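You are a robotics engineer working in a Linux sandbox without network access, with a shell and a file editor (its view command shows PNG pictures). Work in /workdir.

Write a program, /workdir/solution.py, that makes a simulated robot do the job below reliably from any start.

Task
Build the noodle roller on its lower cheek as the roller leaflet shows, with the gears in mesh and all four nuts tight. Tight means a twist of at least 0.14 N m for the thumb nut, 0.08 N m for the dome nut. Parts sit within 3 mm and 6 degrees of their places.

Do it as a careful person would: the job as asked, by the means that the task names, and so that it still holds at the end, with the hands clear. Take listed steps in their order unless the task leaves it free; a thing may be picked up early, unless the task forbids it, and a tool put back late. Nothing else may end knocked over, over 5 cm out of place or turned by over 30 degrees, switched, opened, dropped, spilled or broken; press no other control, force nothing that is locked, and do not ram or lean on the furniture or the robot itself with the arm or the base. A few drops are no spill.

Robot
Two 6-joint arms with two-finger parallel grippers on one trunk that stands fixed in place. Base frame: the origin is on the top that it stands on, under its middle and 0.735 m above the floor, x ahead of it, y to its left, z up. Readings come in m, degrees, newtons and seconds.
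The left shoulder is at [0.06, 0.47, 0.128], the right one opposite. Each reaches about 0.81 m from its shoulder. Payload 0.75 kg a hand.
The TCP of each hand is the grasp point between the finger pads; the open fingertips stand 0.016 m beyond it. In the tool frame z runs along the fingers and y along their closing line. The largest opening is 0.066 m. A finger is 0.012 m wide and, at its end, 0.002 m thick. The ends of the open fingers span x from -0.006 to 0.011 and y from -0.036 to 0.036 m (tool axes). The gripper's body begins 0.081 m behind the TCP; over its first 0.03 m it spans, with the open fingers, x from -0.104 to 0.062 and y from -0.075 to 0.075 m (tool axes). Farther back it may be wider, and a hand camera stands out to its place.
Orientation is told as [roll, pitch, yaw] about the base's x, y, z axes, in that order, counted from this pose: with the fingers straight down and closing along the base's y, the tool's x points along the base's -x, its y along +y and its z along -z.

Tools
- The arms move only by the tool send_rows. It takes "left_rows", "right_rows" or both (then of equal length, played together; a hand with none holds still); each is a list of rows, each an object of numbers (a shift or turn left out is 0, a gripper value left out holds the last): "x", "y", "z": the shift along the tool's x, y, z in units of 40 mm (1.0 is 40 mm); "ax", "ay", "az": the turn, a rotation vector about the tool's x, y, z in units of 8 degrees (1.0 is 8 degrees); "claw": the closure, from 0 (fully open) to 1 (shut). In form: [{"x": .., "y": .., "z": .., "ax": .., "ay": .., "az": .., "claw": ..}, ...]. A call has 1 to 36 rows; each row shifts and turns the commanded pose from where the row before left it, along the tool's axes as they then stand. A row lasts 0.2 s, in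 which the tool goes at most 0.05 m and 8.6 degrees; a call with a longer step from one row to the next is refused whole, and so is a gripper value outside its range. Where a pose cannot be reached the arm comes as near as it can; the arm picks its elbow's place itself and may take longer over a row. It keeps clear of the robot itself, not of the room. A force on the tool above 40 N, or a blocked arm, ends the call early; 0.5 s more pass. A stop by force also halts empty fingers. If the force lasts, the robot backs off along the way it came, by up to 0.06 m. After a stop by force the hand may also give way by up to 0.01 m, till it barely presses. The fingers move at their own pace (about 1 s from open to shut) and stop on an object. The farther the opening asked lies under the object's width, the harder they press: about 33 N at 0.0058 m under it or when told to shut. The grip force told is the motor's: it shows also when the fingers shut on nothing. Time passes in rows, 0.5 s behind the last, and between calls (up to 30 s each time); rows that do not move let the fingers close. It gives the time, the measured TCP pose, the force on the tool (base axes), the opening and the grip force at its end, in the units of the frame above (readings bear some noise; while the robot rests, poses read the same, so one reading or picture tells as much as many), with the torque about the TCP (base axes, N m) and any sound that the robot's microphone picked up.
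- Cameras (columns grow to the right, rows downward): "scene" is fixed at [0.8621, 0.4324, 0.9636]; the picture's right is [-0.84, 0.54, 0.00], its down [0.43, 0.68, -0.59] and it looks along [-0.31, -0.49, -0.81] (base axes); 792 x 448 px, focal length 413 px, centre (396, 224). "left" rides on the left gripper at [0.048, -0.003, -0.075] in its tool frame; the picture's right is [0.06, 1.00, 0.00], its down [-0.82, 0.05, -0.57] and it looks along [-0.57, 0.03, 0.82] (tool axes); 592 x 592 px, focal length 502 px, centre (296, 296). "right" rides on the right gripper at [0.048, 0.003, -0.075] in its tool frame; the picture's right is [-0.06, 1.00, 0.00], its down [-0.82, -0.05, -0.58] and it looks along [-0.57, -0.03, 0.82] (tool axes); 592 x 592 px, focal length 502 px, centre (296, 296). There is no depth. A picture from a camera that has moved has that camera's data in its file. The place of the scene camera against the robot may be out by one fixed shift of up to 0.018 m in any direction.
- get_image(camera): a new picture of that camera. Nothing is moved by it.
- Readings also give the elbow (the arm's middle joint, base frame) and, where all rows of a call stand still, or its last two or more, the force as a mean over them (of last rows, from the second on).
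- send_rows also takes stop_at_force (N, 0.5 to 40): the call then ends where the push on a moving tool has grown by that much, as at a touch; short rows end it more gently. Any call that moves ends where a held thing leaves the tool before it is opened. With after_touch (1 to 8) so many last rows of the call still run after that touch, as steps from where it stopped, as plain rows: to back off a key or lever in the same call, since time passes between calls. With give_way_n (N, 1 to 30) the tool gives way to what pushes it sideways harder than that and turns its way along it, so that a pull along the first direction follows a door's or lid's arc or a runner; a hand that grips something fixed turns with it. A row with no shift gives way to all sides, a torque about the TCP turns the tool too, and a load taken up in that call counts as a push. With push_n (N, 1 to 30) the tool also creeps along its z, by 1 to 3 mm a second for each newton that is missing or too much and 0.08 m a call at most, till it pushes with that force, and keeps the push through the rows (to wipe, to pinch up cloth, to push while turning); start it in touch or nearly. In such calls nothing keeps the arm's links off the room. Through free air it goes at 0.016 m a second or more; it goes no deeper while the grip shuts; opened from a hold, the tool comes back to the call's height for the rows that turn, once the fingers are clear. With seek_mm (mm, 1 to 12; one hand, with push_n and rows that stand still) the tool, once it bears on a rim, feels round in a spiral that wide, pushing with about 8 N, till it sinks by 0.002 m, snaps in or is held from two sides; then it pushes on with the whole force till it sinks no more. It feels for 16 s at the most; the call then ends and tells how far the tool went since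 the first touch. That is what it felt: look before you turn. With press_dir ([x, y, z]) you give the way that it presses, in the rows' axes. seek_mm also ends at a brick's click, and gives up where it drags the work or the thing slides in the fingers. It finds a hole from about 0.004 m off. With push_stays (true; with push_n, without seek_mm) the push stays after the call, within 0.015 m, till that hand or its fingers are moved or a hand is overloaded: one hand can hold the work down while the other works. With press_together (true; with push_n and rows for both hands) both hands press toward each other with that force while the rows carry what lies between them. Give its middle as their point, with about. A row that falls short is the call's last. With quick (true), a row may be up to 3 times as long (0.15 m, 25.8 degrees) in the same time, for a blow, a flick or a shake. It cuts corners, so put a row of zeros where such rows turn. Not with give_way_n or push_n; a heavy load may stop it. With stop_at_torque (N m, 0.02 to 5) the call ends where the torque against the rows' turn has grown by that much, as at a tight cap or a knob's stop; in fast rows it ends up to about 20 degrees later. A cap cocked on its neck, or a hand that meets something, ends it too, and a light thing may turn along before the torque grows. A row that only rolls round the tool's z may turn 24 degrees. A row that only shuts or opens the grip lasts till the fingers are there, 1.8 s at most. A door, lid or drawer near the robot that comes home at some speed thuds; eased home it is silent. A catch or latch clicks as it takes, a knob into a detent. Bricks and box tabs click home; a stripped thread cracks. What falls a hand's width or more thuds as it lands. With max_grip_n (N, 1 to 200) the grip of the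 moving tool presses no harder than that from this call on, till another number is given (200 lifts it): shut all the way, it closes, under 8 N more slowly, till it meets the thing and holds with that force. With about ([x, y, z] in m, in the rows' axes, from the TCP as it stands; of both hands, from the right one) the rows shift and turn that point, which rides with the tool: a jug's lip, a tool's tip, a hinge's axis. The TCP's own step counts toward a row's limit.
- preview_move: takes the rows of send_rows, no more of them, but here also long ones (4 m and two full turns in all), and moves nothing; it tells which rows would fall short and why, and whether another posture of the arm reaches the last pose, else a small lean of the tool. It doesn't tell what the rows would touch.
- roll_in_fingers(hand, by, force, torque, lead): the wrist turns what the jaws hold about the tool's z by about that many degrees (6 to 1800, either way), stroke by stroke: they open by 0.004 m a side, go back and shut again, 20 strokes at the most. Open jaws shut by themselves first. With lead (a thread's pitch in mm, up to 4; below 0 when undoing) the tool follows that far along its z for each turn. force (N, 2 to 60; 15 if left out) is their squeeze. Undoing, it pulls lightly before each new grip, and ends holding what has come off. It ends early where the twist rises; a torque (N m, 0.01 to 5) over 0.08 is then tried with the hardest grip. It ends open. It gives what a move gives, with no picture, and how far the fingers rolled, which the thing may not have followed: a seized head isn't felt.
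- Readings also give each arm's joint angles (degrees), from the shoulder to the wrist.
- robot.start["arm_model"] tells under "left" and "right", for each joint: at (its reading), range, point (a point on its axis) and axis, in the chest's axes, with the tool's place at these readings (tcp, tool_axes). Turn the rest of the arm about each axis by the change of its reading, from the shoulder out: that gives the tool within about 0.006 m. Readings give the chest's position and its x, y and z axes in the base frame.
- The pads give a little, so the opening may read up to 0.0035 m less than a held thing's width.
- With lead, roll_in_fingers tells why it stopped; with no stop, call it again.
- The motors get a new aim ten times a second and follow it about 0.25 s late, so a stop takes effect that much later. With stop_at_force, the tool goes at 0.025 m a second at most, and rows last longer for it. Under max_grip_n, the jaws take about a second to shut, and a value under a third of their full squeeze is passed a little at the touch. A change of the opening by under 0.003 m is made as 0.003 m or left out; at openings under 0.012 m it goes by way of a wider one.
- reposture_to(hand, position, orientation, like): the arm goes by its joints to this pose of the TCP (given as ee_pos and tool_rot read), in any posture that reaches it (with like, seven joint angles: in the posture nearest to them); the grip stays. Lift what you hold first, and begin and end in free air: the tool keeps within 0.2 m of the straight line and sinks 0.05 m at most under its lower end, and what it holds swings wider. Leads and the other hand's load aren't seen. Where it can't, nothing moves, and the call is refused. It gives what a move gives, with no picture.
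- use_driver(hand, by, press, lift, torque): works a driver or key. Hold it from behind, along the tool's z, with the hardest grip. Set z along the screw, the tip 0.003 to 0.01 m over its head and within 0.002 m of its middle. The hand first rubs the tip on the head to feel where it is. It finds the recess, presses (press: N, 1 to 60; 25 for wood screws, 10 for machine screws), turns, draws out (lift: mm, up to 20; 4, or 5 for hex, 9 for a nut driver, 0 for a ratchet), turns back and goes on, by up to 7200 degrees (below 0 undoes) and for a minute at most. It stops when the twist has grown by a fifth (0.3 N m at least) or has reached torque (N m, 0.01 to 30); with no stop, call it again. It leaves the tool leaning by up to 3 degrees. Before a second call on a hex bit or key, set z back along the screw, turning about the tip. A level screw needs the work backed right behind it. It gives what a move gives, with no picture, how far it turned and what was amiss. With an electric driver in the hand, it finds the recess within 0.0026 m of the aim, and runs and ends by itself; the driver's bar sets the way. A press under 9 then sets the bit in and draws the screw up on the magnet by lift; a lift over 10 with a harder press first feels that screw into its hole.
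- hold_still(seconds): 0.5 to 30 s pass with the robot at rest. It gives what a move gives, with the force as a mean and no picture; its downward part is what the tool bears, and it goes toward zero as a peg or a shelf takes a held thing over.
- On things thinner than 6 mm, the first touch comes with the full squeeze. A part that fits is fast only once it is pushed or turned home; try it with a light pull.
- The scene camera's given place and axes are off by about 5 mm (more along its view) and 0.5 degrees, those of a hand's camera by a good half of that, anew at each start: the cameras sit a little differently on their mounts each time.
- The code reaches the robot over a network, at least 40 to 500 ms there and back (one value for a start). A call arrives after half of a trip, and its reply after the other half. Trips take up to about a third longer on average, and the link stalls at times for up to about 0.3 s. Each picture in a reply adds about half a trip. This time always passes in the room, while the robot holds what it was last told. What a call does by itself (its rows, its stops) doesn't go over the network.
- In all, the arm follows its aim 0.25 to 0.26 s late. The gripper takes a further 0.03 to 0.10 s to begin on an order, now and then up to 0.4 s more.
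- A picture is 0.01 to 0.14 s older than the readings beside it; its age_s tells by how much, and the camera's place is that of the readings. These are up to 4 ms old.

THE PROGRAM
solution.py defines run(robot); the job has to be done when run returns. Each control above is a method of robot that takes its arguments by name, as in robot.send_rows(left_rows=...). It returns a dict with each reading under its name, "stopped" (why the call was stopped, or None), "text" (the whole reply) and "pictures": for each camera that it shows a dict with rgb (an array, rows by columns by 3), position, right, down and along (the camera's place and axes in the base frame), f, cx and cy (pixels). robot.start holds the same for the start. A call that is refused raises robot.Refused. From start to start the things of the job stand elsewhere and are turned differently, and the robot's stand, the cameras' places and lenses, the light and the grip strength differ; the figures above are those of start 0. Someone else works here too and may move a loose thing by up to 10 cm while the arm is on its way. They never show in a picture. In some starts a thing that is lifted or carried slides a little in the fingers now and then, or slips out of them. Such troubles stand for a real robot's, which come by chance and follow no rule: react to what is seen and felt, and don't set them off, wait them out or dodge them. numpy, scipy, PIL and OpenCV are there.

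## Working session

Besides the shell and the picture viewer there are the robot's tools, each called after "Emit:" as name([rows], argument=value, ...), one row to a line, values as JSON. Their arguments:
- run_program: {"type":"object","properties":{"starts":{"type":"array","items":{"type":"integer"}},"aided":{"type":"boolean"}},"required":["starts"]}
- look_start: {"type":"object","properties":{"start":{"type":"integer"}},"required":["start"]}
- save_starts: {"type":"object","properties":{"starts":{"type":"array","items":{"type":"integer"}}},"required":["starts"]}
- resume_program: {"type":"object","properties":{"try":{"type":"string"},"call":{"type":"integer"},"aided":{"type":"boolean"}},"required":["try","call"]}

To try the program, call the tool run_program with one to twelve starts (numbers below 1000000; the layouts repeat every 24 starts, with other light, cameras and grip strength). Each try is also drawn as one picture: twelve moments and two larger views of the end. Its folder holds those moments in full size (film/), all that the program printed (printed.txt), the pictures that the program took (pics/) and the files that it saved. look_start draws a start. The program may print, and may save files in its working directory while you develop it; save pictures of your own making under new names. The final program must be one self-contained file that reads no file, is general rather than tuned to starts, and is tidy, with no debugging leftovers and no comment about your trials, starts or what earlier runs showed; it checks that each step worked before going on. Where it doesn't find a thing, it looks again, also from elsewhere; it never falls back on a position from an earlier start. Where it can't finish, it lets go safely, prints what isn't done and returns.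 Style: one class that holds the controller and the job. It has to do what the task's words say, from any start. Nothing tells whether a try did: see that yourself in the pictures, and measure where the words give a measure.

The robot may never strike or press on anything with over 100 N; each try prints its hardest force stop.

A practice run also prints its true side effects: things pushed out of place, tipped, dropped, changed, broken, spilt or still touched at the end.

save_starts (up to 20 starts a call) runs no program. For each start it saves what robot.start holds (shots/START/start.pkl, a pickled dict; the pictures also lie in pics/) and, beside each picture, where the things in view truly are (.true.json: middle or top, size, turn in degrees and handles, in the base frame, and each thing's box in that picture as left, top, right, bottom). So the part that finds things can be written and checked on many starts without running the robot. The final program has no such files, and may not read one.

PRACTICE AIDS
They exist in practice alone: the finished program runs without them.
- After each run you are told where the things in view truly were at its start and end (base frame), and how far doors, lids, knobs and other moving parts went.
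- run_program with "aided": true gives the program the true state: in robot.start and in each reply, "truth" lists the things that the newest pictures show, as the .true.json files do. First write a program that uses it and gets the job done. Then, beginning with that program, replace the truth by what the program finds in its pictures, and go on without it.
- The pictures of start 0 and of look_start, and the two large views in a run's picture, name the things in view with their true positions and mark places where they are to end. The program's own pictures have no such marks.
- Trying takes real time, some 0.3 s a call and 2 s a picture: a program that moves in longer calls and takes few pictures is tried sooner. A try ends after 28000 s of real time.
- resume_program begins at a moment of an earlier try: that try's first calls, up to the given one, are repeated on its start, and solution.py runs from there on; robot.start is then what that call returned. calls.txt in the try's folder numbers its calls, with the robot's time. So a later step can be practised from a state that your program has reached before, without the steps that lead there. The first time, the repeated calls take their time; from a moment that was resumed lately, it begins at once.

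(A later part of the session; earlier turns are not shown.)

Emit:
run_program(starts=[10,13,7,2,6,0])

```text
start 10: the program ran to its end; ended at 452 s after 315 calls; force stops 0; side effects: none; picture: runs/019_start10/film.png
truly, at the start (base frame, m): bush middle [0.431, -0.196, 0.02], turned 70.0 degrees; bush middle [0.318, -0.437, 0.02], turned 149.0 degrees; bush middle [0.475, -0.458, 0.02], turned -146.0 degrees; upper cheek middle [0.464, 0.184, 0.031], turned 88.0 degrees; bush middle [0.523, -0.361, 0.02], turned -124.0 degrees; spacer sleeve middle [0.353, -0.268, 0.062], turned 88.0 degrees; short roller middle [0.445, -0.371, 0.081], turned 88.0 degrees; spacer sleeve middle [0.35, -0.388, 0.062], turned 88.0 degrees; gear middle [0.661, 0.266, 0.014], turned -79.0 degrees; long roller middle [0.448, -0.291, 0.094], turned 88.0 degrees; gear middle [0.578, 0.304, 0.013], turned 145.0 degrees; spacer sleeve middle [0.352, -0.328, 0.062], turned 88.0 degrees; crank middle [0.651, 0.212, 0.024], turned 176.0 degrees; thumb nut middle [0.358, -0.201, 0.02], turned -85.0 degrees; thumb nut middle [0.334, -0.071, 0.02], turned -163.0 degrees; thumb nut middle [0.576, 0.05, 0.02], turned 126.0 degrees
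truly, at the end (base frame, m): bush middle [0.431, -0.196, 0.02], turned 70.0 degrees; bush middle [0.318, -0.437, 0.02], turned 149.0 degrees; bush middle [0.395, -0.064, 0.021], turned -80.0 degrees; upper cheek middle [0.464, 0.184, 0.031], turned 88.0 degrees; bush middle [0.394, -0.095, 0.024], turned -41.0 degrees; spacer sleeve middle [0.353, -0.268, 0.062], turned 88.0 degrees; short roller middle [0.393, -0.114, 0.083], turned 98.0 degrees; spacer sleeve middle [0.35, -0.388, 0.062], turned 88.0 degrees; gear middle [0.661, 0.266, 0.014], turned -79.0 degrees; long roller middle [0.392, -0.082, 0.092], turned 100.0 degrees; gear middle [0.578, 0.305, 0.013], turned 145.0 degrees; spacer sleeve middle [0.352, -0.328, 0.062], turned 88.0 degrees; crank middle [0.651, 0.212, 0.024], turned 176.0 degrees; thumb nut middle [0.359, -0.201, 0.02], turned -85.0 degrees; thumb nut middle [0.334, -0.071, 0.02], turned -163.0 degrees; thumb nut middle [0.577, 0.05, 0.02], turned 126.0 degrees

start 13: the program ran to its end; ended at 1136 s after 705 calls; force stops 0; side effects: none; picture: runs/019_start13/film.png
truly, at the start (base frame, m): bush middle [0.569, -0.207, 0.02], turned -103.0 degrees; bush middle [0.577, -0.024, 0.02], turned -68.0 degrees; bush middle [0.497, -0.2, 0.02], turned -102.0 degrees; upper cheek middle [0.465, 0.219, 0.031], turned 87.0 degrees; bush middle [0.393, -0.255, 0.02], turned -48.0 degrees; spacer sleeve middle [0.348, -0.231, 0.062], turned 87.0 degrees; short roller middle [0.438, -0.336, 0.081], turned 87.0 degrees; spacer sleeve middle [0.343, -0.351, 0.062], turned 87.0 degrees; gear middle [0.364, 0.081, 0.017], turned 107.0 degrees; long roller middle [0.442, -0.256, 0.094], turned 87.0 degrees; gear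 middle [0.514, -0.129, 0.017], turned 172.0 degrees; spacer sleeve middle [0.345, -0.291, 0.062], turned 87.0 degrees; crank middle [0.624, 0.126, 0.031], turned -153.0 degrees; thumb nut middle [0.563, -0.075, 0.02], turned -113.0 degrees; thumb nut middle [0.382, 0.193, 0.02], turned -176.0 degrees; thumb nut middle [0.364, 0.351, 0.014], turned -178.0 degrees
truly, at the end (base frame, m): bush middle [0.394, -0.03, 0.023], turned -84.0 degrees; bush middle [0.386, -0.029, 0.131], turned -62.0 degrees; bush middle [0.391, -0.059, 0.023], turned -89.0 degrees; upper cheek middle [0.415, -0.046, 0.129], turned 85.0 degrees; bush middle [0.383, -0.058, 0.131], turned -36.0 degrees; spacer sleeve middle [0.446, -0.048, 0.077], turned 66.0 degrees; short roller middle [0.387, -0.059, 0.084], turned 103.0 degrees; spacer sleeve middle [0.383, -0.107, 0.073], turned 104.0 degrees; long roller middle [0.389, -0.029, 0.096], turned 86.0 degrees; gear middle [0.514, -0.129, 0.017], turned 172.0 degrees; spacer sleeve middle [0.394, 0.02, 0.073], turned 137.0 degrees; crank middle [0.624, 0.126, 0.031], turned -153.0 degrees; thumb nut middle [0.441, -0.048, 0.144], turned 133.0 degrees; thumb nut middle [0.389, 0.02, 0.14], turned 50.0 degrees; thumb nut middle [0.379, -0.107, 0.14], turned -58.0 degrees; dome nut middle [0.535, 0.325, 0.021], turned 25.0 degrees

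start 7: the program ran to its end; ended at 2245 s after 1386 calls; force stops 1, the hardest at 40 N; side effects: none; picture: runs/019_start7/film.png
truly, at the start (base frame, m): bush middle [0.63, -0.309, 0.02], turned -72.0 degrees; bush middle [0.337, -0.323, 0.011], turned -75.0 degrees; bush middle [0.564, -0.08, 0.02], turned 163.0 degrees; upper cheek middle [0.447, 0.29, 0.031], turned 94.0 degrees; bush middle [0.422, 0.144, 0.02], turned 93.0 degrees; spacer sleeve middle [0.382, -0.171, 0.062], turned 94.0 degrees; short roller middle [0.483, -0.264, 0.081], turned 94.0 degrees; spacer sleeve middle [0.39, -0.29, 0.062], turned 94.0 degrees; gear middle [0.296, 0.373, 0.015], turned 63.0 degrees; long roller middle [0.478, -0.184, 0.094], turned 94.0 degrees; gear middle [0.585, 0.01, 0.017], turned -107.0 degrees; spacer sleeve middle [0.386, -0.23, 0.062], turned 94.0 degrees; crank middle [0.601, 0.272, 0.031], turned 88.0 degrees; thumb nut middle [0.345, 0.263, 0.02], turned 52.0 degrees; thumb nut middle [0.595, 0.364, 0.02], turned 150.0 degrees; thumb nut middle [0.329, 0.201, 0.02], turned 10.0 degrees
truly, at the end (base frame, m): bush middle [0.405, 0.036, 0.13], turned -170.0 degrees; bush middle [0.406, 0.006, 0.13], turned 101.0 degrees; upper cheek middle [0.436, 0.023, 0.126], turned 93.0 degrees; spacer sleeve middle [0.464, 0.024, 0.071], turned 72.0 degrees; short roller middle [0.406, 0.006, 0.082], turned 34.0 degrees; spacer sleeve middle [0.402, 0.085, 0.071], turned 143.0 degrees; gear middle [0.405, 0.036, 0.144], turned 167.0 degrees; long roller middle [0.405, 0.036, 0.095], turned 78.0 degrees; gear middle [0.406, 0.006, 0.144], turned -55.0 degrees; spacer sleeve middle [0.409, -0.043, 0.071], turned 98.0 degrees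; crank middle [0.378, 0.041, 0.171], turned 169.0 degrees; thumb nut middle [0.409, -0.043, 0.138], turned -55.0 degrees; thumb nut middle [0.464, 0.024, 0.138], turned -2.0 degrees; thumb nut middle [0.402, 0.085, 0.138], turned -118.0 degrees; dome nut middle [0.405, 0.036, 0.174], turned -8.0 degrees

start 2: the program ran to its end; ended at 641 s after 466 calls; force stops 3, the hardest at 40 N; side effects: none; picture: runs/019_start2/film.png
truly, at the start (base frame, m): bush middle [0.524, -0.142, 0.02], turned 125.0 degrees; bush middle [0.525, -0.422, 0.013], turned -178.0 degrees; bush middle [0.655, 0.046, 0.02], turned 76.0 degrees; upper cheek middle [0.54, 0.236, 0.031], turned 92.0 degrees; bush middle [0.736, -0.293, 0.02], turned 22.0 degrees; spacer sleeve middle [0.461, -0.222, 0.062], turned 92.0 degrees; short roller middle [0.559, -0.319, 0.081], turned 92.0 degrees; spacer sleeve middle [0.465, -0.342, 0.062], turned 92.0 degrees; gear middle [0.622, -0.152, 0.017], turned -80.0 degrees; long roller middle [0.556, -0.239, 0.094], turned 92.0 degrees; gear middle [0.462, 0.213, 0.017], turned -168.0 degrees; spacer sleeve middle [0.463, -0.282, 0.062], turned 92.0 degrees; crank middle [0.716, 0.159, 0.031], turned -132.0 degrees; thumb nut middle [0.465, 0.114, 0.02], turned -3.0 degrees; thumb nut middle [0.525, 0.398, 0.008], turned -87.0 degrees; thumb nut middle [0.477, 0.36, 0.014], turned 174.0 degrees
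truly, at the end (base frame, m): bush middle [0.489, -0.045, 0.13], turned 130.0 degrees; bush middle [0.489, -0.045, 0.021], turned 1.0 degrees; bush middle [0.488, -0.015, 0.13], turned 63.0 degrees; upper cheek middle [0.519, -0.029, 0.126], turned 92.0 degrees; bush middle [0.488, -0.015, 0.021], turned 28.0 degrees; spacer sleeve middle [0.487, 0.034, 0.072], turned 160.0 degrees; short roller middle [0.489, -0.045, 0.082], turned 109.0 degrees; spacer sleeve middle [0.546, -0.029, 0.072], turned 83.0 degrees; gear middle [0.622, -0.152, 0.017], turned -80.0 degrees; long roller middle [0.488, -0.015, 0.095], turned 90.0 degrees; gear middle [0.462, 0.213, 0.017], turned -168.0 degrees; spacer sleeve middle [0.491, -0.094, 0.072], turned 114.0 degrees; crank middle [0.716, 0.159, 0.031], turned -132.0 degrees; thumb nut middle [0.465, 0.114, 0.02], turned -3.0 degrees; thumb nut middle [0.525, 0.398, 0.008], turned -87.0 degrees; thumb nut middle [0.547, -0.028, 0.146], turned 60.0 degrees

start 6: the program ran to its end; ended at 425 s after 293 calls; force stops 0; side effects: none; picture: runs/019_start6/film.png
truly, at the start (base frame, m): bush middle [0.634, -0.219, 0.02], turned 134.0 degrees; bush middle [0.548, -0.207, 0.02], turned 83.0 degrees; bush middle [0.679, -0.291, 0.02], turned -41.0 degrees; upper cheek middle [0.447, 0.24, 0.031], turned 95.0 degrees; bush middle [0.317, -0.294, 0.008], turned 22.0 degrees; spacer sleeve middle [0.39, -0.221, 0.062], turned 95.0 degrees; short roller middle [0.493, -0.313, 0.081], turned 95.0 degrees; spacer sleeve middle [0.4, -0.341, 0.062], turned 95.0 degrees; gear middle [0.6, -0.028, 0.017], turned -165.0 degrees; long roller middle [0.486, -0.233, 0.094], turned 95.0 degrees; gear middle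 [0.642, 0.133, 0.017], turned 71.0 degrees; spacer sleeve middle [0.395, -0.281, 0.062], turned 95.0 degrees; crank middle [0.485, 0.106, 0.031], turned 19.0 degrees; thumb nut middle [0.405, 0.111, 0.02], turned -175.0 degrees; thumb nut middle [0.356, -0.039, 0.02], turned -159.0 degrees; thumb nut middle [0.344, 0.322, 0.02], turned -168.0 degrees
truly, at the end (base frame, m): bush middle [0.407, -0.014, 0.021], turned 171.0 degrees; bush middle [0.391, -0.155, 0.02], turned 33.0 degrees; bush middle [0.679, -0.291, 0.02], turned -41.0 degrees; upper cheek middle [0.447, 0.24, 0.031], turned 95.0 degrees; bush middle [0.324, -0.294, 0.008], turned 19.0 degrees; spacer sleeve middle [0.39, -0.221, 0.062], turned 95.0 degrees; short roller middle [0.493, -0.313, 0.081], turned 95.0 degrees; spacer sleeve middle [0.4, -0.341, 0.062], turned 95.0 degrees; gear middle [0.6, -0.028, 0.017], turned -165.0 degrees; long roller middle [0.486, -0.233, 0.094], turned 95.0 degrees; gear middle [0.642, 0.133, 0.017], turned 71.0 degrees; spacer sleeve middle [0.395, -0.281, 0.062], turned 95.0 degrees; crank middle [0.485, 0.106, 0.031], turned 19.0 degrees; thumb nut middle [0.405, 0.111, 0.02], turned -175.0 degrees; thumb nut middle [0.356, -0.039, 0.02], turned -159.0 degrees; thumb nut middle [0.344, 0.322, 0.02], turned -168.0 degrees

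start 0: the program ran to its end; ended at 729 s after 385 calls; force stops 0; side effects: none; picture: runs/019_start0/film.png
truly, at the start (base frame, m): bush middle [0.582, -0.193, 0.02], turned 154.0 degrees; bush middle [0.643, -0.155, 0.02], turned -138.0 degrees; bush middle [0.727, -0.382, 0.012], turned 131.0 degrees; upper cheek middle [0.545, 0.202, 0.031], turned 88.0 degrees; bush middle [0.639, 0.008, 0.02], turned -106.0 degrees; spacer sleeve middle [0.437, -0.25, 0.062], turned 88.0 degrees; short roller middle [0.529, -0.353, 0.081], turned 88.0 degrees; spacer sleeve middle [0.434, -0.37, 0.062], turned 88.0 degrees; gear middle [0.73, 0.175, 0.017], turned 102.0 degrees; long roller middle [0.532, -0.273, 0.094], turned 88.0 degrees; gear middle [0.609, 0.293, 0.017], turned -169.0 degrees; spacer sleeve middle [0.436, -0.31, 0.062], turned 88.0 degrees; crank middle [0.509, 0.338, 0.009], turned -170.0 degrees; thumb nut middle [0.475, 0.061, 0.02], turned -30.0 degrees; thumb nut middle [0.394, 0.186, 0.012], turned 18.0 degrees; thumb nut middle [0.415, 0.306, 0.02], turned 55.0 degrees
truly, at the end (base frame, m): bush middle [0.477, -0.046, 0.021], turned -138.0 degrees; bush middle [0.726, -0.382, 0.011], turned 141.0 degrees; upper cheek middle [0.545, 0.202, 0.031], turned 88.0 degrees; bush middle [0.638, 0.008, 0.02], turned -106.0 degrees; spacer sleeve middle [0.436, -0.25, 0.062], turned 88.0 degrees; short roller middle [0.476, -0.077, 0.082], turned 102.0 degrees; spacer sleeve middle [0.432, -0.37, 0.062], turned 88.0 degrees; gear middle [0.73, 0.174, 0.017], turned 102.0 degrees; long roller middle [0.523, -0.346, 0.042], turned 171.0 degrees; gear middle [0.608, 0.293, 0.017], turned -170.0 degrees; spacer sleeve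 middle [0.434, -0.31, 0.062], turned 88.0 degrees; crank middle [0.509, 0.338, 0.009], turned -170.0 degrees; thumb nut middle [0.475, 0.061, 0.02], turned -30.0 degrees; thumb nut middle [0.394, 0.186, 0.012], turned 19.0 degrees; thumb nut middle [0.415, 0.306, 0.02], turned 55.0 degrees; dome nut middle [0.406, 0.26, 0.021], turned -144.0 degrees
```

```bash
cd /workdir; rm -rf runs/*/pics; wc -l runs/019*/log.txt; dev/lg 019_start10 130 | grep -v "^[0-9]* low" | tail -60
```

```text
    98 runs/019_start0/log.txt
    86 runs/019_start10/log.txt
   277 runs/019_start13/log.txt
   195 runs/019_start2/log.txt
   210 runs/019_start6/log.txt
  1028 runs/019_start7/log.txt
  1894 total
91 Counter()
96 pick bush right L-8 c3 [0.1 -0.2 0] 0.82
102 grip bush [0.1 0.3 0 -1.1 0 0.5] 0.8 0.0241
106 see [0.1 -0.4 0 0.1 0 -0.2] 0.8 A [0 0 0.1 0 -0.1 0] O [-0.3 0 -0.1] M [0 0]
116 see [0.1 -0.4 0 0 0 -0.2] 0.8 A [0 0 0 0.1 0 -0.2] O [-0.3 0.2 -0.4] M [0 0]
116 seated bush [0.4 0 0] yaw 0.3
120 pick bush right L9 c2 [0 0 0] 0.81
128 grip bush [0 -0.4 0 -0.1 0 0.4] 0.8 0.0235
132 see [0 -0.2 0 0.1 0 -0.3] 0.6 A [0 0 0 0.2 0 -0.1] O [-0.4 0.5 -0.2] M [-0.2 0]
144 see [-0.2 0.1 0 -0.1 -0.1 0] 0.7 A [0 0 0.1 0.4 0.3 -0.3] O [-0.3 0.8 -0.3] M [-0.2 0]
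144 seated bush [0.1 0.2 0] yaw 0.1
149 pick short roller right L9 c4 [0.1 0 0] 0.77
154 grip short roller [0.8 0.3 2.5 0.1 0 -0.2] 0.7 0.0112
158 see [0 -0.1 -0.7 -0.1 0 0.6] 0.8 A [0 0 0 0 -0.1 -0.2] O [-0.7 0.4 -0.3] M [0.1 0.1]
168 see [0.2 -0.5 -2.7 0.2 -1.7 0.2] 0.8 A [0 0 0 0.1 -0.1 0] O [-0.5 0.5 0] M [0 0]
168 seated short roller [-0.3 -0.2 -0.1] yaw -3.0
172 pick long roller right L6 c6 [0 -0.1 0] 0.77
182 grip long roller [0 -0.6 -1.3 0 0 -0.1] 0.7 0.0112
187 see [0 1.8 3.5 -0.5 -0.2 1.6] 0.3 A [0 0.1 0.1 0.2 -0.1 0] O [-0.3 0.3 0] M [0.2 0]
190 see [-0.2 2.0 0.8 0.2 0 0.3] 0.3 A [0 0 0 0 -0.1 0] O [-0.5 0.4 0.2] M [0.2 0]
204 see [-0.2 -0.1 0 0.1 -0.5 -2.1] 0.2 A [0 -0.2 0 0 0.1 0] O [-0.5 0.7 0] M [0.1 0]
204 seated long roller [-0.5 0 3.5] yaw -0.1
204 TROUBLE the long roller does not go home
214 confirm long roller [1.4 0.9 11.0 -1.3 2.0 -0.1] 0.29
219 pick long roller right L78 c15 [1.7 2.6 0] 0.13
219 TROUBLE the long roller is not where it was
228 confirm long roller [-2.5 -3.2 0.1 0.3 1.5 -6.3] 0.13
314 confirm upper cheek [-0.1 0 0 0.2 0 0.2] 0.91
314 confirm sleeve [0 -0.1 -2.0 0.3 0 -0.1] 0.86
314 confirm sleeve [0.1 -0.3 0.5 0.4 0.1 0.2] 0.90
314 confirm sleeve [0 -0.1 0.6 0.3 0 0.2] 0.87
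314 confirm gear [-0.3 0 0.1 0 0.3 0.7] 0.79
314 confirm gear [0 -0.1 0 0 0 0.5] 0.86
314 confirm thumb nut [2.2 3.0 -0.1 -0.8 0.6 0.7] 0.71
314 confirm thumb nut [-1.2 -1.4 0.1 0.5 0 0.4] 0.70
314 confirm thumb nut [-1.7 1.5 -0.3 0.4 0 -0.2] 0.72
314 confirm dome nut [1.9 -2.2 0.4 0.3 0.1 0] 0.81
314 confirm bush [0.6 -0.1 0 0.4 0.4 0] 0.84
314 confirm bush [-1.0 -0.5 0.1 0.3 0.1 0] 0.80
314 confirm crank [0.2 -0.1 0.2 0.1 0.5 0.1] 0.78
314 TROUBLE no long roller is found within reach
314 Traceback (most recent call last):
 File "solution.py", line 2063, in run
 ~~~~~~~~^^^^
 File "solution.py", line 1942, in fill
 plan = self.choose(seat)
 File "solution.py", line 1528, in choose
 raise Trouble(f"no {seat.kind} is found within reach")
<run_path>.Trouble: no long roller is found within reach
```

```bash
cd /workdir
cat > dev/lg <<'E'
#!/bin/bash
sed -E 's/ +/ /g; s/\[ /[/g; s/ \]/]/g; s/(\] [01]\.[0-9][0-9]) /\1_/; s/([0-9]\.[0-9])[0-9]([] ,])/\1\2/g; s/-0\.0?([] ])/0\1/g; s/\b0\.0?([] ])/0\1/g; s/\b0\./\./g; s/^\[([0-9]+) ([0-9]+)s\]/\1/' /workdir/runs/$1/log.txt | grep -vE "CHECK|detect" | cut -c1-${2:-150}
E
grep CHECK runs/019_start7/log.txt | tr '\n' ' '; echo; ls -l --time-style=+%H:%M runs/019_start7/state* | awk '{print $6,$7}' | sed 's/runs.*state_//' | sort | tr '\n' ' '; echo; dev/lg 019_start7 130 | grep -E "pick|seated|TROUBLE|!!|screw|height|mesh|knob|DONE" | cut -c1-110
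```

```text
[91 141s] CHECK bush [120 207s] CHECK bush [146 248s] CHECK short roller [172 288s] CHECK long roller [203 331s] CHECK sleeve [240 397s] CHECK sleeve [272 451s] CHECK sleeve [307 507s] CHECK upper cheek [341 556s] CHECK bush [369 594s] CHECK bush [401 644s] CHECK thumb nut [438 699s] CHECK screw [631 1012s] CHECK screw [694 1111s] CHECK thumb nut [719 1146s] CHECK screw [794 1288s] CHECK screw [862 1392s] CHECK thumb nut [886 1429s] CHECK screw [1021 1645s] CHECK gear [1073 1742s] CHECK gear [1117 1825s] CHECK crank [1149 1869s] CHECK dome nut [1178 1910s] CHECK screw [1383 2228s] CHECK end 
01:52 91.pk 01:54 120.pk 01:55 146.pk 01:57 172.pk 01:58 203.pk 02:01 240.pk 02:03 272.pk 02:06 307.pk 02:08 341.pk 02:09 369.pk 02:11 401.pk 02:13 438.pk 02:41 631.pk 02:51 694.pk 02:52 719.pk 03:00 794.pk 03:08 862.pk 03:09 886.pk 03:22 1021.pk 03:24 1073.pk 03:27 1117.pk 03:28 1149.pk 03:29 1178.pk 04:02 1383.pk 
96 pick bush right L-35 c3 [.2 -.5 0] .83
120 seated bush [.5 -.1 0] yaw -.3
126 pick bush left L-6 c4 [.4 0 0] .84
146 seated bush [.4 .2 0] yaw .2
152 pick short roller right L27 c5 [0 0 0] .75
172 seated short roller [.8 -1.0 -.3] yaw 1.7
176 pick long roller right L45 c7 [-.1 .3 0] .76
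203 seated long roller [0 -.8 -.2] yaw -.5
209 pick sleeve left L51 c5 [-.3 .2 0] .81
240 seated sleeve [-.6 -.1 -.5] yaw -.2
246 pick sleeve right L56 c7 [-.3 .3 0] .81
272 seated sleeve [-.1 .4 .2] yaw .5
278 pick sleeve right L24 c3 [.1 .4 0] .80
307 seated sleeve [.1 -.1 .4] yaw -.2
313 pick upper cheek left L-14 c9 [.4 -.3 .1] .83
341 seated upper cheek [.3 .5 .2] yaw .2
347 pick bush right L-27 c2 [.7 -.3 0] .79
369 seated bush [.2 .3 .1] yaw -.0
374 pick bush right L54 c4 [1.5 .5 0] .61
401 seated bush [-.2 .2 0] yaw -.0
407 pick thumb nut left L24 c2 [.6 0 0] .71
438 seated thumb nut [.2 -.1 7.7] yaw .3
438 screw left 14
442 height [.5 .1 7.6] was 7.8
454 !! send_rows ['stopped in row 6 (left hand): the torque grew by the amount asked; the commanded pose is no
458 height [-.3 -.7 7.5] was 7.3
481 !! send_rows ['stopped in row 6 (left hand): the held thing left the tool; the commanded pose is now the m
485 height [-.2 -.1 5.1] was 5.0
498 height [-.1 0 2.9] was 2.9
510 !! send_rows ['stopped in row 12 (left hand): the held thing left the tool; the commanded pose is now the 
514 height [.2 0 1.1] was 1.0
535 !! send_rows ['stopped in row 8 (left hand): the held thing left the tool; the commanded pose is now the m
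539 height [-2.3 1.8 -1.4] was .0
631 height [-1.6 -3.4 -.8] was .0
631 TROUBLE the thumb nut is not seen on its thread
631 screw left 16
635 height [-.3 .3 -.1] was .0
652 height [.5 0 -1.0] was .0
666 !! send_rows ['stopped in row 13 (left hand): the torque grew by the amount asked; the commanded pose is n
670 height [0 .6 0] was .0
694 height [.7 .4 -.2] was .0
698 pick thumb nut left L6 c1 [1.6 .3 0] .50
719 seated thumb nut [-.2 -.4 8.0] yaw -.2
719 screw left 0
723 height [-.1 -.1 8.0] was 8.1
760 height [-.1 -.2 1.1] was 1.4
777 !! send_rows ['stopped in row 8 (left hand): the torque grew by the amount asked; the commanded pose is no
781 height [-.3 -.4 .2] was .0
793 !! send_rows ['stops so far: 1, the hardest at 40 N', 'stopped in row 3 (left hand): the force on the tool
793 TROUBLE the left arm stopped: stopped in row 3 (left hand): the force on the tool passed its limit at 40 N
794 !! reposture_to ['stops so far: 1, the hardest at 40 N']
794 screw left 0
795 !! send_rows ['stops so far: 1, the hardest at 40 N']
796 !! send_rows ['stops so far: 1, the hardest at 40 N']
798 height [-.1 -.4 .2] was .3
799 !! send_rows ['stops so far: 1, the hardest at 40 N']
800 !! send_rows ['stops so far: 1, the hardest at 40 N']
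801 !! send_rows ['stops so far: 1, the hardest at 40 N']
802 !! send_rows ['stops so far: 1, the hardest at 40 N']
803 !! send_rows ['stops so far: 1, the hardest at 40 N']
804 !! send_rows ['stops so far: 1, the hardest at 40 N']
805 !! send_rows ['stops so far: 1, the hardest at 40 N']
806 !! send_rows ['stops so far: 1, the hardest at 40 N']
807 !! send_rows ['stops so far: 1, the hardest at 40 N']
808 !! send_rows ['stops so far: 1, the hardest at 40 N']
809 !! send_rows ['stops so far: 1, the hardest at 40 N']
810 !! send_rows ['stops so far: 1, the hardest at 40 N']
811 !! send_rows ['stops so far: 1, the hardest at 40 N']
812 !! send_rows ['stops so far: 1, the hardest at 40 N']
813 !! send_rows ['stops so far: 1, the hardest at 40 N']
815 height [.3 -.1 .1] was .0
816 !! send_rows ['stops so far: 1, the hardest at 40 N']
817 !! send_rows ['stops so far: 1, the hardest at 40 N']
818 !! send_rows ['stops so far: 1, the hardest at 40 N']
819 !! send_rows ['stops so far: 1, the hardest at 40 N']
820 !! send_rows ['stops so far: 1, the hardest at 40 N']
821 !! send_rows ['stops so far: 1, the hardest at 40 N']
822 !! send_rows ['stops so far: 1, the hardest at 40 N']
823 !! send_rows ['stops so far: 1, the hardest at 40 N']
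824 !! send_rows ['stops so far: 1, the hardest at 40 N']
825 !! send_rows ['stops so far: 1, the hardest at 40 N']
826 !! send_rows ['stops so far: 1, the hardest at 40 N']
827 !! send_rows ['stops so far: 1, the hardest at 40 N']
828 !! send_rows ['stops so far: 1, the hardest at 40 N']
829 !! send_rows ['stops so far: 1, the hardest at 40 N']
831 height [-.1 -.5 .1] was .0
832 !! send_rows ['stops so far: 1, the hardest at 40 N']
833 !! send_rows ['stops so far: 1, the hardest at 40 N']
834 !! send_rows ['stops so far: 1, the hardest at 40 N']
835 !! send_rows ['stops so far: 1, the hardest at 40 N']
836 !! send_rows ['stops so far: 1, the hardest at 40 N', 'stopped in row 13 (left hand): the held thing left 
837 !! reposture_to ['stops so far: 1, the hardest at 40 N']
838 !! send_rows ['stops so far: 1, the hardest at 40 N']
840 height [.4 -.5 .2] was .0
841 !! send_rows ['stops so far: 1, the hardest at 40 N']
842 !! send_rows ['stops so far: 1, the hardest at 40 N']
843 !! send_rows ['stops so far: 1, the hardest at 40 N']
844 !! send_rows ['stops so far: 1, the hardest at 40 N']
845 !! send_rows ['stops so far: 1, the hardest at 40 N']
846 !! send_rows ['stops so far: 1, the hardest at 40 N']
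847 !! send_rows ['stops so far: 1, the hardest at 40 N']
848 !! send_rows ['stops so far: 1, the hardest at 40 N']
849 !! send_rows ['stops so far: 1, the hardest at 40 N']
850 !! send_rows ['stops so far: 1, the hardest at 40 N']
851 !! send_rows ['stops so far: 1, the hardest at 40 N']
852 !! send_rows ['stops so far: 1, the hardest at 40 N']
853 !! send_rows ['stops so far: 1, the hardest at 40 N']
854 !! send_rows ['stops so far: 1, the hardest at 40 N']
855 !! send_rows ['stops so far: 1, the hardest at 40 N']
856 !! send_rows ['stops so far: 1, the hardest at 40 N']
857 !! send_rows ['stops so far: 1, the hardest at 40 N']
858 !! send_rows ['stops so far: 1, the hardest at 40 N']
859 !! send_rows ['stops so far: 1, the hardest at 40 N']
860 !! send_rows ['stops so far: 1, the hardest at 40 N']
862 height [0 -.3 .1] was .2
863 !! send_rows ['stops so far: 1, the hardest at 40 N']
864 !! send_rows ['stops so far: 1, the hardest at 40 N']
865 !! send_rows ['stops so far: 1, the hardest at 40 N']
866 pick thumb nut left L33 c3 [2.3 -.6 0] .77
867 !! send_rows ['stops so far: 1, the hardest at 40 N']
868 !! send_rows ['stops so far: 1, the hardest at 40 N']
869 !! send_rows ['stops so far: 1, the hardest at 40 N']
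870 !! send_rows ['stops so far: 1, the hardest at 40 N']
871 !! send_rows ['stops so far: 1, the hardest at 40 N']
872 !! send_rows ['stops so far: 1, the hardest at 40 N']
873 !! send_rows ['stops so far: 1, the hardest at 40 N']
875 !! send_rows ['stops so far: 1, the hardest at 40 N']
876 !! send_rows ['stops so far: 1, the hardest at 40 N']
879 !! send_rows ['stops so far: 1, the hardest at 40 N']
880 !! send_rows ['stops so far: 1, the hardest at 40 N']
881 !! send_rows ['stops so far: 1, the hardest at 40 N']
882 !! send_rows ['stops so far: 1, the hardest at 40 N']
883 !! send_rows ['stops so far: 1, the hardest at 40 N']
884 !! send_rows ['stops so far: 1, the hardest at 40 N']
886 seated thumb nut [.8 0 7.7] yaw .2
887 !! send_rows ['stops so far: 1, the hardest at 40 N']
888 !! send_rows ['stops so far: 1, the hardest at 40 N']
888 screw right 2
889 !! send_rows ['stops so far: 1, the hardest at 40 N']
890 !! send_rows ['stops so far: 1, the hardest at 40 N']
892 height [.6 .3 7.9] was 7.7
893 !! send_rows ['stops so far: 1, the hardest at 40 N']
894 !! send_rows ['stops so far: 1, the hardest at 40 N']
895 !! send_rows ['stops so far: 1, the hardest at 40 N']
896 !! send_rows ['stops so far: 1, the hardest at 40 N']
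897 !! send_rows ['stops so far: 1, the hardest at 40 N']
898 !! send_rows ['stops so far: 1, the hardest at 40 N']
899 !! send_rows ['stops so far: 1, the hardest at 40 N']
900 !! send_rows ['stops so far: 1, the hardest at 40 N']
901 !! send_rows ['stops so far: 1, the hardest at 40 N']
902 !! send_rows ['stops so far: 1, the hardest at 40 N']
903 !! send_rows ['stops so far: 1, the hardest at 40 N']
904 !! send_rows ['stops so far: 1, the hardest at 40 N']
905 !! send_rows ['stops so far: 1, the hardest at 40 N']
906 !! send_rows ['stops so far: 1, the hardest at 40 N']
907 !! send_rows ['stops so far: 1, the hardest at 40 N']
908 !! send_rows ['stops so far: 1, the hardest at 40 N']
909 !! send_rows ['stops so far: 1, the hardest at 40 N']
910 !! send_rows ['stops so far: 1, the hardest at 40 N']
911 !! send_rows ['stops so far: 1, the hardest at 40 N']
912 !! send_rows ['stops so far: 1, the hardest at 40 N']
913 !! send_rows ['stops so far: 1, the hardest at 40 N']
914 !! send_rows ['stops so far: 1, the hardest at 40 N']
915 !! send_rows ['stops so far: 1, the hardest at 40 N']
916 !! send_rows ['stops so far: 1, the hardest at 40 N']
917 !! send_rows ['stops so far: 1, the hardest at 40 N']
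918 !! send_rows ['stops so far: 1, the hardest at 40 N']
919 !! send_rows ['stops so far: 1, the hardest at 40 N']
920 !! send_rows ['stops so far: 1, the hardest at 40 N']
921 !! send_rows ['stops so far: 1, the hardest at 40 N']
922 !! send_rows ['stops so far: 1, the hardest at 40 N']
923 !! send_rows ['stops so far: 1, the hardest at 40 N']
924 !! send_rows ['stops so far: 1, the hardest at 40 N']
925 !! send_rows ['stops so far: 1, the hardest at 40 N']
926 !! send_rows ['stops so far: 1, the hardest at 40 N']
928 height [.5 .1 1.6] was 1.3
929 !! send_rows ['stops so far: 1, the hardest at 40 N']
930 !! send_rows ['stops so far: 1, the hardest at 40 N']
931 !! send_rows ['stops so far: 1, the hardest at 40 N']
932 !! send_rows ['stops so far: 1, the hardest at 40 N']
933 !! send_rows ['stops so far: 1, the hardest at 40 N']
934 !! send_rows ['stops so far: 1, the hardest at 40 N']
935 !! send_rows ['stops so far: 1, the hardest at 40 N']
936 !! send_rows ['stops so far: 1, the hardest at 40 N']
937 !! send_rows ['stops so far: 1, the hardest at 40 N']
938 !! send_rows ['stops so far: 1, the hardest at 40 N']
939 !! send_rows ['stops so far: 1, the hardest at 40 N']
940 !! send_rows ['stops so far: 1, the hardest at 40 N']
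941 !! send_rows ['stops so far: 1, the hardest at 40 N']
942 !! send_rows ['stops so far: 1, the hardest at 40 N']
943 !! send_rows ['stops so far: 1, the hardest at 40 N']
944 !! send_rows ['stops so far: 1, the hardest at 40 N', 'stopped in row 11 (right hand): the torque grew by 
945 !! reposture_to ['stops so far: 1, the hardest at 40 N']
946 !! send_rows ['stops so far: 1, the hardest at 40 N']
948 height [.5 .2 .2] was .0
949 !! send_rows ['stops so far: 1, the hardest at 40 N']
950 !! send_rows ['stops so far: 1, the hardest at 40 N']
951 !! send_rows ['stops so far: 1, the hardest at 40 N']
952 !! send_rows ['stops so far: 1, the hardest at 40 N']
953 !! send_rows ['stops so far: 1, the hardest at 40 N']
954 !! send_rows ['stops so far: 1, the hardest at 40 N']
955 !! send_rows ['stops so far: 1, the hardest at 40 N']
956 !! send_rows ['stops so far: 1, the hardest at 40 N']
957 !! send_rows ['stops so far: 1, the hardest at 40 N']
958 !! send_rows ['stops so far: 1, the hardest at 40 N']
959 !! send_rows ['stops so far: 1, the hardest at 40 N']
960 !! send_rows ['stops so far: 1, the hardest at 40 N']
961 !! send_rows ['stops so far: 1, the hardest at 40 N']
962 !! send_rows ['stops so far: 1, the hardest at 40 N']
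963 !! send_rows ['stops so far: 1, the hardest at 40 N']
964 !! send_rows ['stops so far: 1, the hardest at 40 N']
965 !! send_rows ['stops so far: 1, the hardest at 40 N']
966 !! send_rows ['stops so far: 1, the hardest at 40 N']
967 !! send_rows ['stops so far: 1, the hardest at 40 N']
968 !! send_rows ['stops so far: 1, the hardest at 40 N']
969 !! send_rows ['stops so far: 1, the hardest at 40 N']
970 !! send_rows ['stops so far: 1, the hardest at 40 N']
971 !! send_rows ['stops so far: 1, the hardest at 40 N']
972 !! send_rows ['stops so far: 1, the hardest at 40 N']
973 !! send_rows ['stops so far: 1, the hardest at 40 N']
974 !! send_rows ['stops so far: 1, the hardest at 40 N']
975 !! send_rows ['stops so far: 1, the hardest at 40 N']
976 !! send_rows ['stops so far: 1, the hardest at 40 N']
977 !! send_rows ['stops so far: 1, the hardest at 40 N']
978 !! send_rows ['stops so far: 1, the hardest at 40 N']
979 !! send_rows ['stops so far: 1, the hardest at 40 N']
980 !! send_rows ['stops so far: 1, the hardest at 40 N']
981 !! send_rows ['stops so far: 1, the hardest at 40 N']
982 !! send_rows ['stops so far: 1, the hardest at 40 N']
983 !! send_rows ['stops so far: 1, the hardest at 40 N']
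984 !! send_rows ['stops so far: 1, the hardest at 40 N']
985 !! send_rows ['stops so far: 1, the hardest at 40 N']
986 !! send_rows ['stops so far: 1, the hardest at 40 N']
987 !! send_rows ['stops so far: 1, the hardest at 40 N']
988 !! send_rows ['stops so far: 1, the hardest at 40 N']
989 !! send_rows ['stops so far: 1, the hardest at 40 N']
990 !! send_rows ['stops so far: 1, the hardest at 40 N']
991 !! send_rows ['stops so far: 1, the hardest at 40 N']
992 !! send_rows ['stops so far: 1, the hardest at 40 N']
993 !! send_rows ['stops so far: 1, the hardest at 40 N']
994 !! send_rows ['stops so far: 1, the hardest at 40 N']
995 !! send_rows ['stops so far: 1, the hardest at 40 N']
996 !! send_rows ['stops so far: 1, the hardest at 40 N']
997 !! send_rows ['stops so far: 1, the hardest at 40 N']
998 !! send_rows ['stops so far: 1, the hardest at 40 N']
999 !! send_rows ['stops so far: 1, the hardest at 40 N']
1000 !! send_rows ['stops so far: 1, the hardest at 40 N']
1001 !! send_rows ['stops so far: 1, the hardest at 40 N']
1002 !! send_rows ['stops so far: 1, the hardest at 40 N']
1003 !! send_rows ['stops so far: 1, the hardest at 40 N']
1004 !! send_rows ['stops so far: 1, the hardest at 40 N']
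1005 !! send_rows ['stops so far: 1, the hardest at 40 N']
1006 !! send_rows ['stops so far: 1, the hardest at 40 N']
1007 !! send_rows ['stops so far: 1, the hardest at 40 N']
1008 !! send_rows ['stops so far: 1, the hardest at 40 N']
< truncated lines 258-348 >
...stops so far: 1, the hardest at 40 N']
1113 !! send_rows ['stops so far: 1, the hardest at 40 N']
1114 !! send_rows ['stops so far: 1, the hardest at 40 N']
1115 !! send_rows ['stops so far: 1, the hardest at 40 N']
1117 seated gear [0 -.2 0] yaw -2.8
1118 !! send_rows ['stops so far: 1, the hardest at 40 N']
1119 !! send_rows ['stops so far: 1, the hardest at 40 N']
1120 !! send_rows ['stops so far: 1, the hardest at 40 N']
1121 pick crank left L-21 c5 [2.6 -1.7 0] .73
1122 !! send_rows ['stops so far: 1, the hardest at 40 N']
1123 !! send_rows ['stops so far: 1, the hardest at 40 N']
1124 !! send_rows ['stops so far: 1, the hardest at 40 N']
1125 !! send_rows ['stops so far: 1, the hardest at 40 N']
1126 !! send_rows ['stops so far: 1, the hardest at 40 N']
1127 !! send_rows ['stops so far: 1, the hardest at 40 N']
1128 !! send_rows ['stops so far: 1, the hardest at 40 N']
1130 !! send_rows ['stops so far: 1, the hardest at 40 N']
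1131 !! send_rows ['stops so far: 1, the hardest at 40 N']
1134 !! send_rows ['stops so far: 1, the hardest at 40 N']
1137 !! send_rows ['stops so far: 1, the hardest at 40 N']
1138 !! send_rows ['stops so far: 1, the hardest at 40 N']
1139 !! send_rows ['stops so far: 1, the hardest at 40 N']
1140 !! send_rows ['stops so far: 1, the hardest at 40 N']
1141 !! send_rows ['stops so far: 1, the hardest at 40 N']
1142 !! send_rows ['stops so far: 1, the hardest at 40 N']
1143 !! send_rows ['stops so far: 1, the hardest at 40 N']
1144 !! send_rows ['stops so far: 1, the hardest at 40 N']
1145 !! send_rows ['stops so far: 1, the hardest at 40 N']
1146 !! send_rows ['stops so far: 1, the hardest at 40 N']
1147 !! send_rows ['stops so far: 1, the hardest at 40 N']
1149 seated crank [.4 -.1 .2] yaw 2.2
1150 !! send_rows ['stops so far: 1, the hardest at 40 N']
1151 !! send_rows ['stops so far: 1, the hardest at 40 N']
1152 !! send_rows ['stops so far: 1, the hardest at 40 N']
1153 pick dome nut left L30 c2 [2.3 -.5 0] .82
1154 !! send_rows ['stops so far: 1, the hardest at 40 N']
1155 !! send_rows ['stops so far: 1, the hardest at 40 N']
1156 !! send_rows ['stops so far: 1, the hardest at 40 N']
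1157 !! send_rows ['stops so far: 1, the hardest at 40 N']
1158 !! send_rows ['stops so far: 1, the hardest at 40 N']
1159 !! send_rows ['stops so far: 1, the hardest at 40 N']
1160 !! send_rows ['stops so far: 1, the hardest at 40 N']
1161 !! send_rows ['stops so far: 1, the hardest at 40 N']
1162 !! send_rows ['stops so far: 1, the hardest at 40 N']
1163 !! send_rows ['stops so far: 1, the hardest at 40 N']
1164 !! send_rows ['stops so far: 1, the hardest at 40 N']
1165 !! send_rows ['stops so far: 1, the hardest at 40 N']
1167 !! send_rows ['stops so far: 1, the hardest at 40 N']
1168 !! send_rows ['stops so far: 1, the hardest at 40 N']
1171 !! send_rows ['stops so far: 1, the hardest at 40 N']
1172 !! send_rows ['stops so far: 1, the hardest at 40 N']
1173 !! send_rows ['stops so far: 1, the hardest at 40 N']
1174 !! send_rows ['stops so far: 1, the hardest at 40 N']
1175 !! send_rows ['stops so far: 1, the hardest at 40 N']
1176 !! send_rows ['stops so far: 1, the hardest at 40 N']
1178 seated dome nut [0 -.1 5.1] yaw -.1
1179 !! send_rows ['stops so far: 1, the hardest at 40 N']
1180 !! send_rows ['stops so far: 1, the hardest at 40 N']
1181 !! send_rows ['stops so far: 1, the hardest at 40 N']
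1182 !! send_rows ['stops so far: 1, the hardest at 40 N']
1184 height [.6 -1.1 4.7] was 5.1
1185 !! send_rows ['stops so far: 1, the hardest at 40 N']
1186 !! send_rows ['stops so far: 1, the hardest at 40 N']
1187 !! send_rows ['stops so far: 1, the hardest at 40 N']
1188 !! send_rows ['stops so far: 1, the hardest at 40 N']
1189 !! send_rows ['stops so far: 1, the hardest at 40 N']
1189 knob .0159
1189 screw left 8
1190 !! send_rows ['stops so far: 1, the hardest at 40 N']
1191 !! send_rows ['stops so far: 1, the hardest at 40 N']
1193 height [.6 .8 7.0] was 4.8
1194 !! send_rows ['stops so far: 1, the hardest at 40 N']
1195 !! send_rows ['stops so far: 1, the hardest at 40 N']
1196 !! send_rows ['stops so far: 1, the hardest at 40 N']
1197 !! send_rows ['stops so far: 1, the hardest at 40 N']
1198 !! send_rows ['stops so far: 1, the hardest at 40 N']
1199 !! send_rows ['stops so far: 1, the hardest at 40 N']
1200 !! send_rows ['stops so far: 1, the hardest at 40 N']
1201 !! send_rows ['stops so far: 1, the hardest at 40 N']
1202 !! send_rows ['stops so far: 1, the hardest at 40 N']
1203 !! send_rows ['stops so far: 1, the hardest at 40 N']
1204 !! send_rows ['stops so far: 1, the hardest at 40 N']
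1205 !! send_rows ['stops so far: 1, the hardest at 40 N']
1206 !! send_rows ['stops so far: 1, the hardest at 40 N']
1207 !! send_rows ['stops so far: 1, the hardest at 40 N']
1208 !! send_rows ['stops so far: 1, the hardest at 40 N']
1209 !! send_rows ['stops so far: 1, the hardest at 40 N']
1210 !! send_rows ['stops so far: 1, the hardest at 40 N']
1211 !! send_rows ['stops so far: 1, the hardest at 40 N']
1212 !! send_rows ['stops so far: 1, the hardest at 40 N']
1213 !! send_rows ['stops so far: 1, the hardest at 40 N']
1214 !! send_rows ['stops so far: 1, the hardest at 40 N']
1215 !! send_rows ['stops so far: 1, the hardest at 40 N']
1216 !! send_rows ['stops so far: 1, the hardest at 40 N']
1217 !! send_rows ['stops so far: 1, the hardest at 40 N']
1218 !! send_rows ['stops so far: 1, the hardest at 40 N']
1219 !! send_rows ['stops so far: 1, the hardest at 40 N']
1220 !! send_rows ['stops so far: 1, the hardest at 40 N']
1221 !! send_rows ['stops so far: 1, the hardest at 40 N']
1222 !! send_rows ['stops so far: 1, the hardest at 40 N']
1223 !! send_rows ['stops so far: 1, the hardest at 40 N']
1224 !! send_rows ['stops so far: 1, the hardest at 40 N']
1225 !! send_rows ['stops so far: 1, the hardest at 40 N']
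1226 !! send_rows ['stops so far: 1, the hardest at 40 N']
1227 !! send_rows ['stops so far: 1, the hardest at 40 N']
1228 !! send_rows ['stops so far: 1, the hardest at 40 N']
1229 !! send_rows ['stops so far: 1, the hardest at 40 N']
1230 !! send_rows ['stops so far: 1, the hardest at 40 N']
1231 !! send_rows ['stops so far: 1, the hardest at 40 N']
1232 !! send_rows ['stops so far: 1, the hardest at 40 N']
1233 !! send_rows ['stops so far: 1, the hardest at 40 N']
1234 !! send_rows ['stops so far: 1, the hardest at 40 N']
1235 !! send_rows ['stops so far: 1, the hardest at 40 N']
1236 !! send_rows ['stops so far: 1, the hardest at 40 N']
1237 !! send_rows ['stops so far: 1, the hardest at 40 N']
1238 !! send_rows ['stops so far: 1, the hardest at 40 N']
1239 !! send_rows ['stops so far: 1, the hardest at 40 N']
1240 !! send_rows ['stops so far: 1, the hardest at 40 N']
1241 !! send_rows ['stops so far: 1, the hardest at 40 N']
1243 height [-.2 0 4.6] was 4.9
1244 !! send_rows ['stops so far: 1, the hardest at 40 N']
1245 !! send_rows ['stops so far: 1, the hardest at 40 N']
1246 !! send_rows ['stops so far: 1, the hardest at 40 N']
1247 !! send_rows ['stops so far: 1, the hardest at 40 N']
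1248 !! send_rows ['stops so far: 1, the hardest at 40 N']
1249 !! send_rows ['stops so far: 1, the hardest at 40 N']
1250 !! send_rows ['stops so far: 1, the hardest at 40 N']
1251 !! send_rows ['stops so far: 1, the hardest at 40 N']
1252 !! send_rows ['stops so far: 1, the hardest at 40 N']
1253 !! send_rows ['stops so far: 1, the hardest at 40 N']
1254 !! send_rows ['stops so far: 1, the hardest at 40 N']
1255 !! send_rows ['stops so far: 1, the hardest at 40 N']
1256 !! send_rows ['stops so far: 1, the hardest at 40 N']
1257 !! send_rows ['stops so far: 1, the hardest at 40 N']
1258 !! send_rows ['stops so far: 1, the hardest at 40 N']
1259 !! send_rows ['stops so far: 1, the hardest at 40 N']
1260 !! send_rows ['stops so far: 1, the hardest at 40 N']
1261 !! send_rows ['stops so far: 1, the hardest at 40 N']
1262 !! send_rows ['stops so far: 1, the hardest at 40 N']
1263 !! send_rows ['stops so far: 1, the hardest at 40 N']
1264 !! send_rows ['stops so far: 1, the hardest at 40 N']
1265 !! send_rows ['stops so far: 1, the hardest at 40 N']
1266 !! send_rows ['stops so far: 1, the hardest at 40 N']
1267 !! send_rows ['stops so far: 1, the hardest at 40 N']
1268 !! send_rows ['stops so far: 1, the hardest at 40 N']
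1269 !! send_rows ['stops so far: 1, the hardest at 40 N']
1270 !! send_rows ['stops so far: 1, the hardest at 40 N']
1271 !! send_rows ['stops so far: 1, the hardest at 40 N']
1272 !! send_rows ['stops so far: 1, the hardest at 40 N']
1273 !! send_rows ['stops so far: 1, the hardest at 40 N']
1274 !! send_rows ['stops so far: 1, the hardest at 40 N']
1275 !! send_rows ['stops so far: 1, the hardest at 40 N']
1276 !! send_rows ['stops so far: 1, the hardest at 40 N']
1277 !! send_rows ['stops so far: 1, the hardest at 40 N']
1278 !! send_rows ['stops so far: 1, the hardest at 40 N']
1279 !! send_rows ['stops so far: 1, the hardest at 40 N']
1280 !! send_rows ['stops so far: 1, the hardest at 40 N']
1281 !! send_rows ['stops so far: 1, the hardest at 40 N']
1282 !! send_rows ['stops so far: 1, the hardest at 40 N']
1283 !! send_rows ['stops so far: 1, the hardest at 40 N']
1285 height [.1 -.2 2.1] was 2.5
1286 !! send_rows ['stops so far: 1, the hardest at 40 N']
1287 !! send_rows ['stops so far: 1, the hardest at 40 N']
1288 !! send_rows ['stops so far: 1, the hardest at 40 N']
1289 !! send_rows ['stops so far: 1, the hardest at 40 N']
1290 !! send_rows ['stops so far: 1, the hardest at 40 N']
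1291 !! send_rows ['stops so far: 1, the hardest at 40 N']
1292 !! send_rows ['stops so far: 1, the hardest at 40 N']
1293 !! send_rows ['stops so far: 1, the hardest at 40 N']
1294 !! send_rows ['stops so far: 1, the hardest at 40 N']
1295 !! send_rows ['stops so far: 1, the hardest at 40 N']
1296 !! send_rows ['stops so far: 1, the hardest at 40 N']
1297 !! send_rows ['stops so far: 1, the hardest at 40 N']
1298 !! send_rows ['stops so far: 1, the hardest at 40 N']
1299 !! send_rows ['stops so far: 1, the hardest at 40 N']
1300 !! send_rows ['stops so far: 1, the hardest at 40 N']
1301 !! send_rows ['stops so far: 1, the hardest at 40 N']
1302 !! send_rows ['stops so far: 1, the hardest at 40 N']
1303 !! send_rows ['stops so far: 1, the hardest at 40 N']
1304 !! send_rows ['stops so far: 1, the hardest at 40 N']
1305 !! send_rows ['stops so far: 1, the hardest at 40 N']
1306 !! send_rows ['stops so far: 1, the hardest at 40 N']
1307 !! send_rows ['stops so far: 1, the hardest at 40 N']
1308 !! send_rows ['stops so far: 1, the hardest at 40 N']
1309 !! send_rows ['stops so far: 1, the hardest at 40 N']
1310 !! send_rows ['stops so far: 1, the hardest at 40 N']
1311 !! send_rows ['stops so far: 1, the hardest at 40 N']
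1312 !! send_rows ['stops so far: 1, the hardest at 40 N']
1313 !! send_rows ['stops so far: 1, the hardest at 40 N']
1314 !! send_rows ['stops so far: 1, the hardest at 40 N']
1315 !! send_rows ['stops so far: 1, the hardest at 40 N']
1316 !! send_rows ['stops so far: 1, the hardest at 40 N']
1317 !! send_rows ['stops so far: 1, the hardest at 40 N']
1318 !! send_rows ['stops so far: 1, the hardest at 40 N']
1319 !! send_rows ['stops so far: 1, the hardest at 40 N']
1320 !! send_rows ['stops so far: 1, the hardest at 40 N']
1321 !! send_rows ['stops so far: 1, the hardest at 40 N']
1322 !! send_rows ['stops so far: 1, the hardest at 40 N']
1323 !! send_rows ['stops so far: 1, the hardest at 40 N']
1324 !! send_rows ['stops so far: 1, the hardest at 40 N']
1325 !! send_rows ['stops so far: 1, the hardest at 40 N']
1326 !! send_rows ['stops so far: 1, the hardest at 40 N']
1327 !! send_rows ['stops so far: 1, the hardest at 40 N']
1328 !! send_rows ['stops so far: 1, the hardest at 40 N']
1329 !! send_rows ['stops so far: 1, the hardest at 40 N']
1330 !! send_rows ['stops so far: 1, the hardest at 40 N']
1332 height [-.3 -.3 .5] was .1
1333 !! send_rows ['stops so far: 1, the hardest at 40 N']
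1334 !! send_rows ['stops so far: 1, the hardest at 40 N']
1335 !! send_rows ['stops so far: 1, the hardest at 40 N']
1336 !! send_rows ['stops so far: 1, the hardest at 40 N']
1337 !! send_rows ['stops so far: 1, the hardest at 40 N']
1338 !! send_rows ['stops so far: 1, the hardest at 40 N']
1339 !! send_rows ['stops so far: 1, the hardest at 40 N']
1340 !! send_rows ['stops so far: 1, the hardest at 40 N']
1341 !! send_rows ['stops so far: 1, the hardest at 40 N']
1342 !! send_rows ['stops so far: 1, the hardest at 40 N']
1343 !! send_rows ['stops so far: 1, the hardest at 40 N']
1344 !! send_rows ['stops so far: 1, the hardest at 40 N']
1345 !! send_rows ['stops so far: 1, the hardest at 40 N']
1346 !! send_rows ['stops so far: 1, the hardest at 40 N']
1347 !! send_rows ['stops so far: 1, the hardest at 40 N']
1348 !! send_rows ['stops so far: 1, the hardest at 40 N']
1349 !! send_rows ['stops so far: 1, the hardest at 40 N']
1350 !! send_rows ['stops so far: 1, the hardest at 40 N']
1351 !! send_rows ['stops so far: 1, the hardest at 40 N']
1352 !! send_rows ['stops so far: 1, the hardest at 40 N']
1353 !! send_rows ['stops so far: 1, the hardest at 40 N']
1354 !! send_rows ['stops so far: 1, the hardest at 40 N', 'stopped in row 8 (left hand): the held thing left 
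1355 !! reposture_to ['stops so far: 1, the hardest at 40 N']
1356 !! send_rows ['stops so far: 1, the hardest at 40 N']
1358 height [.7 -1.7 -.9] was .0
1359 !! send_rows ['stops so far: 1, the hardest at 40 N']
1360 !! send_rows ['stops so far: 1, the hardest at 40 N']
1361 !! send_rows ['stops so far: 1, the hardest at 40 N']
1362 !! send_rows ['stops so far: 1, the hardest at 40 N']
1363 !! send_rows ['stops so far: 1, the hardest at 40 N']
1364 !! send_rows ['stops so far: 1, the hardest at 40 N']
1365 !! send_rows ['stops so far: 1, the hardest at 40 N']
1366 !! send_rows ['stops so far: 1, the hardest at 40 N']
1367 !! send_rows ['stops so far: 1, the hardest at 40 N']
1368 !! send_rows ['stops so far: 1, the hardest at 40 N']
1369 !! send_rows ['stops so far: 1, the hardest at 40 N']
1370 !! send_rows ['stops so far: 1, the hardest at 40 N']
1371 !! send_rows ['stops so far: 1, the hardest at 40 N']
1372 !! send_rows ['stops so far: 1, the hardest at 40 N']
1373 !! send_rows ['stops so far: 1, the hardest at 40 N']
1374 !! send_rows ['stops so far: 1, the hardest at 40 N']
1375 !! send_rows ['stops so far: 1, the hardest at 40 N']
1376 !! send_rows ['stops so far: 1, the hardest at 40 N']
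1377 !! send_rows ['stops so far: 1, the hardest at 40 N']
1378 !! send_rows ['stops so far: 1, the hardest at 40 N']
1379 !! send_rows ['stops so far: 1, the hardest at 40 N']
1380 !! send_rows ['stops so far: 1, the hardest at 40 N']
1382 height [-1.2 0 -.1] was .0
1383 !! send_rows ['stops so far: 1, the hardest at 40 N']
1383 DONE
1384 !! send_rows ['stops so far: 1, the hardest at 40 N']
1385 !! send_rows ['stops so far: 1, the hardest at 40 N']
1386 !! send_rows ['stops so far: 1, the hardest at 40 N']
```

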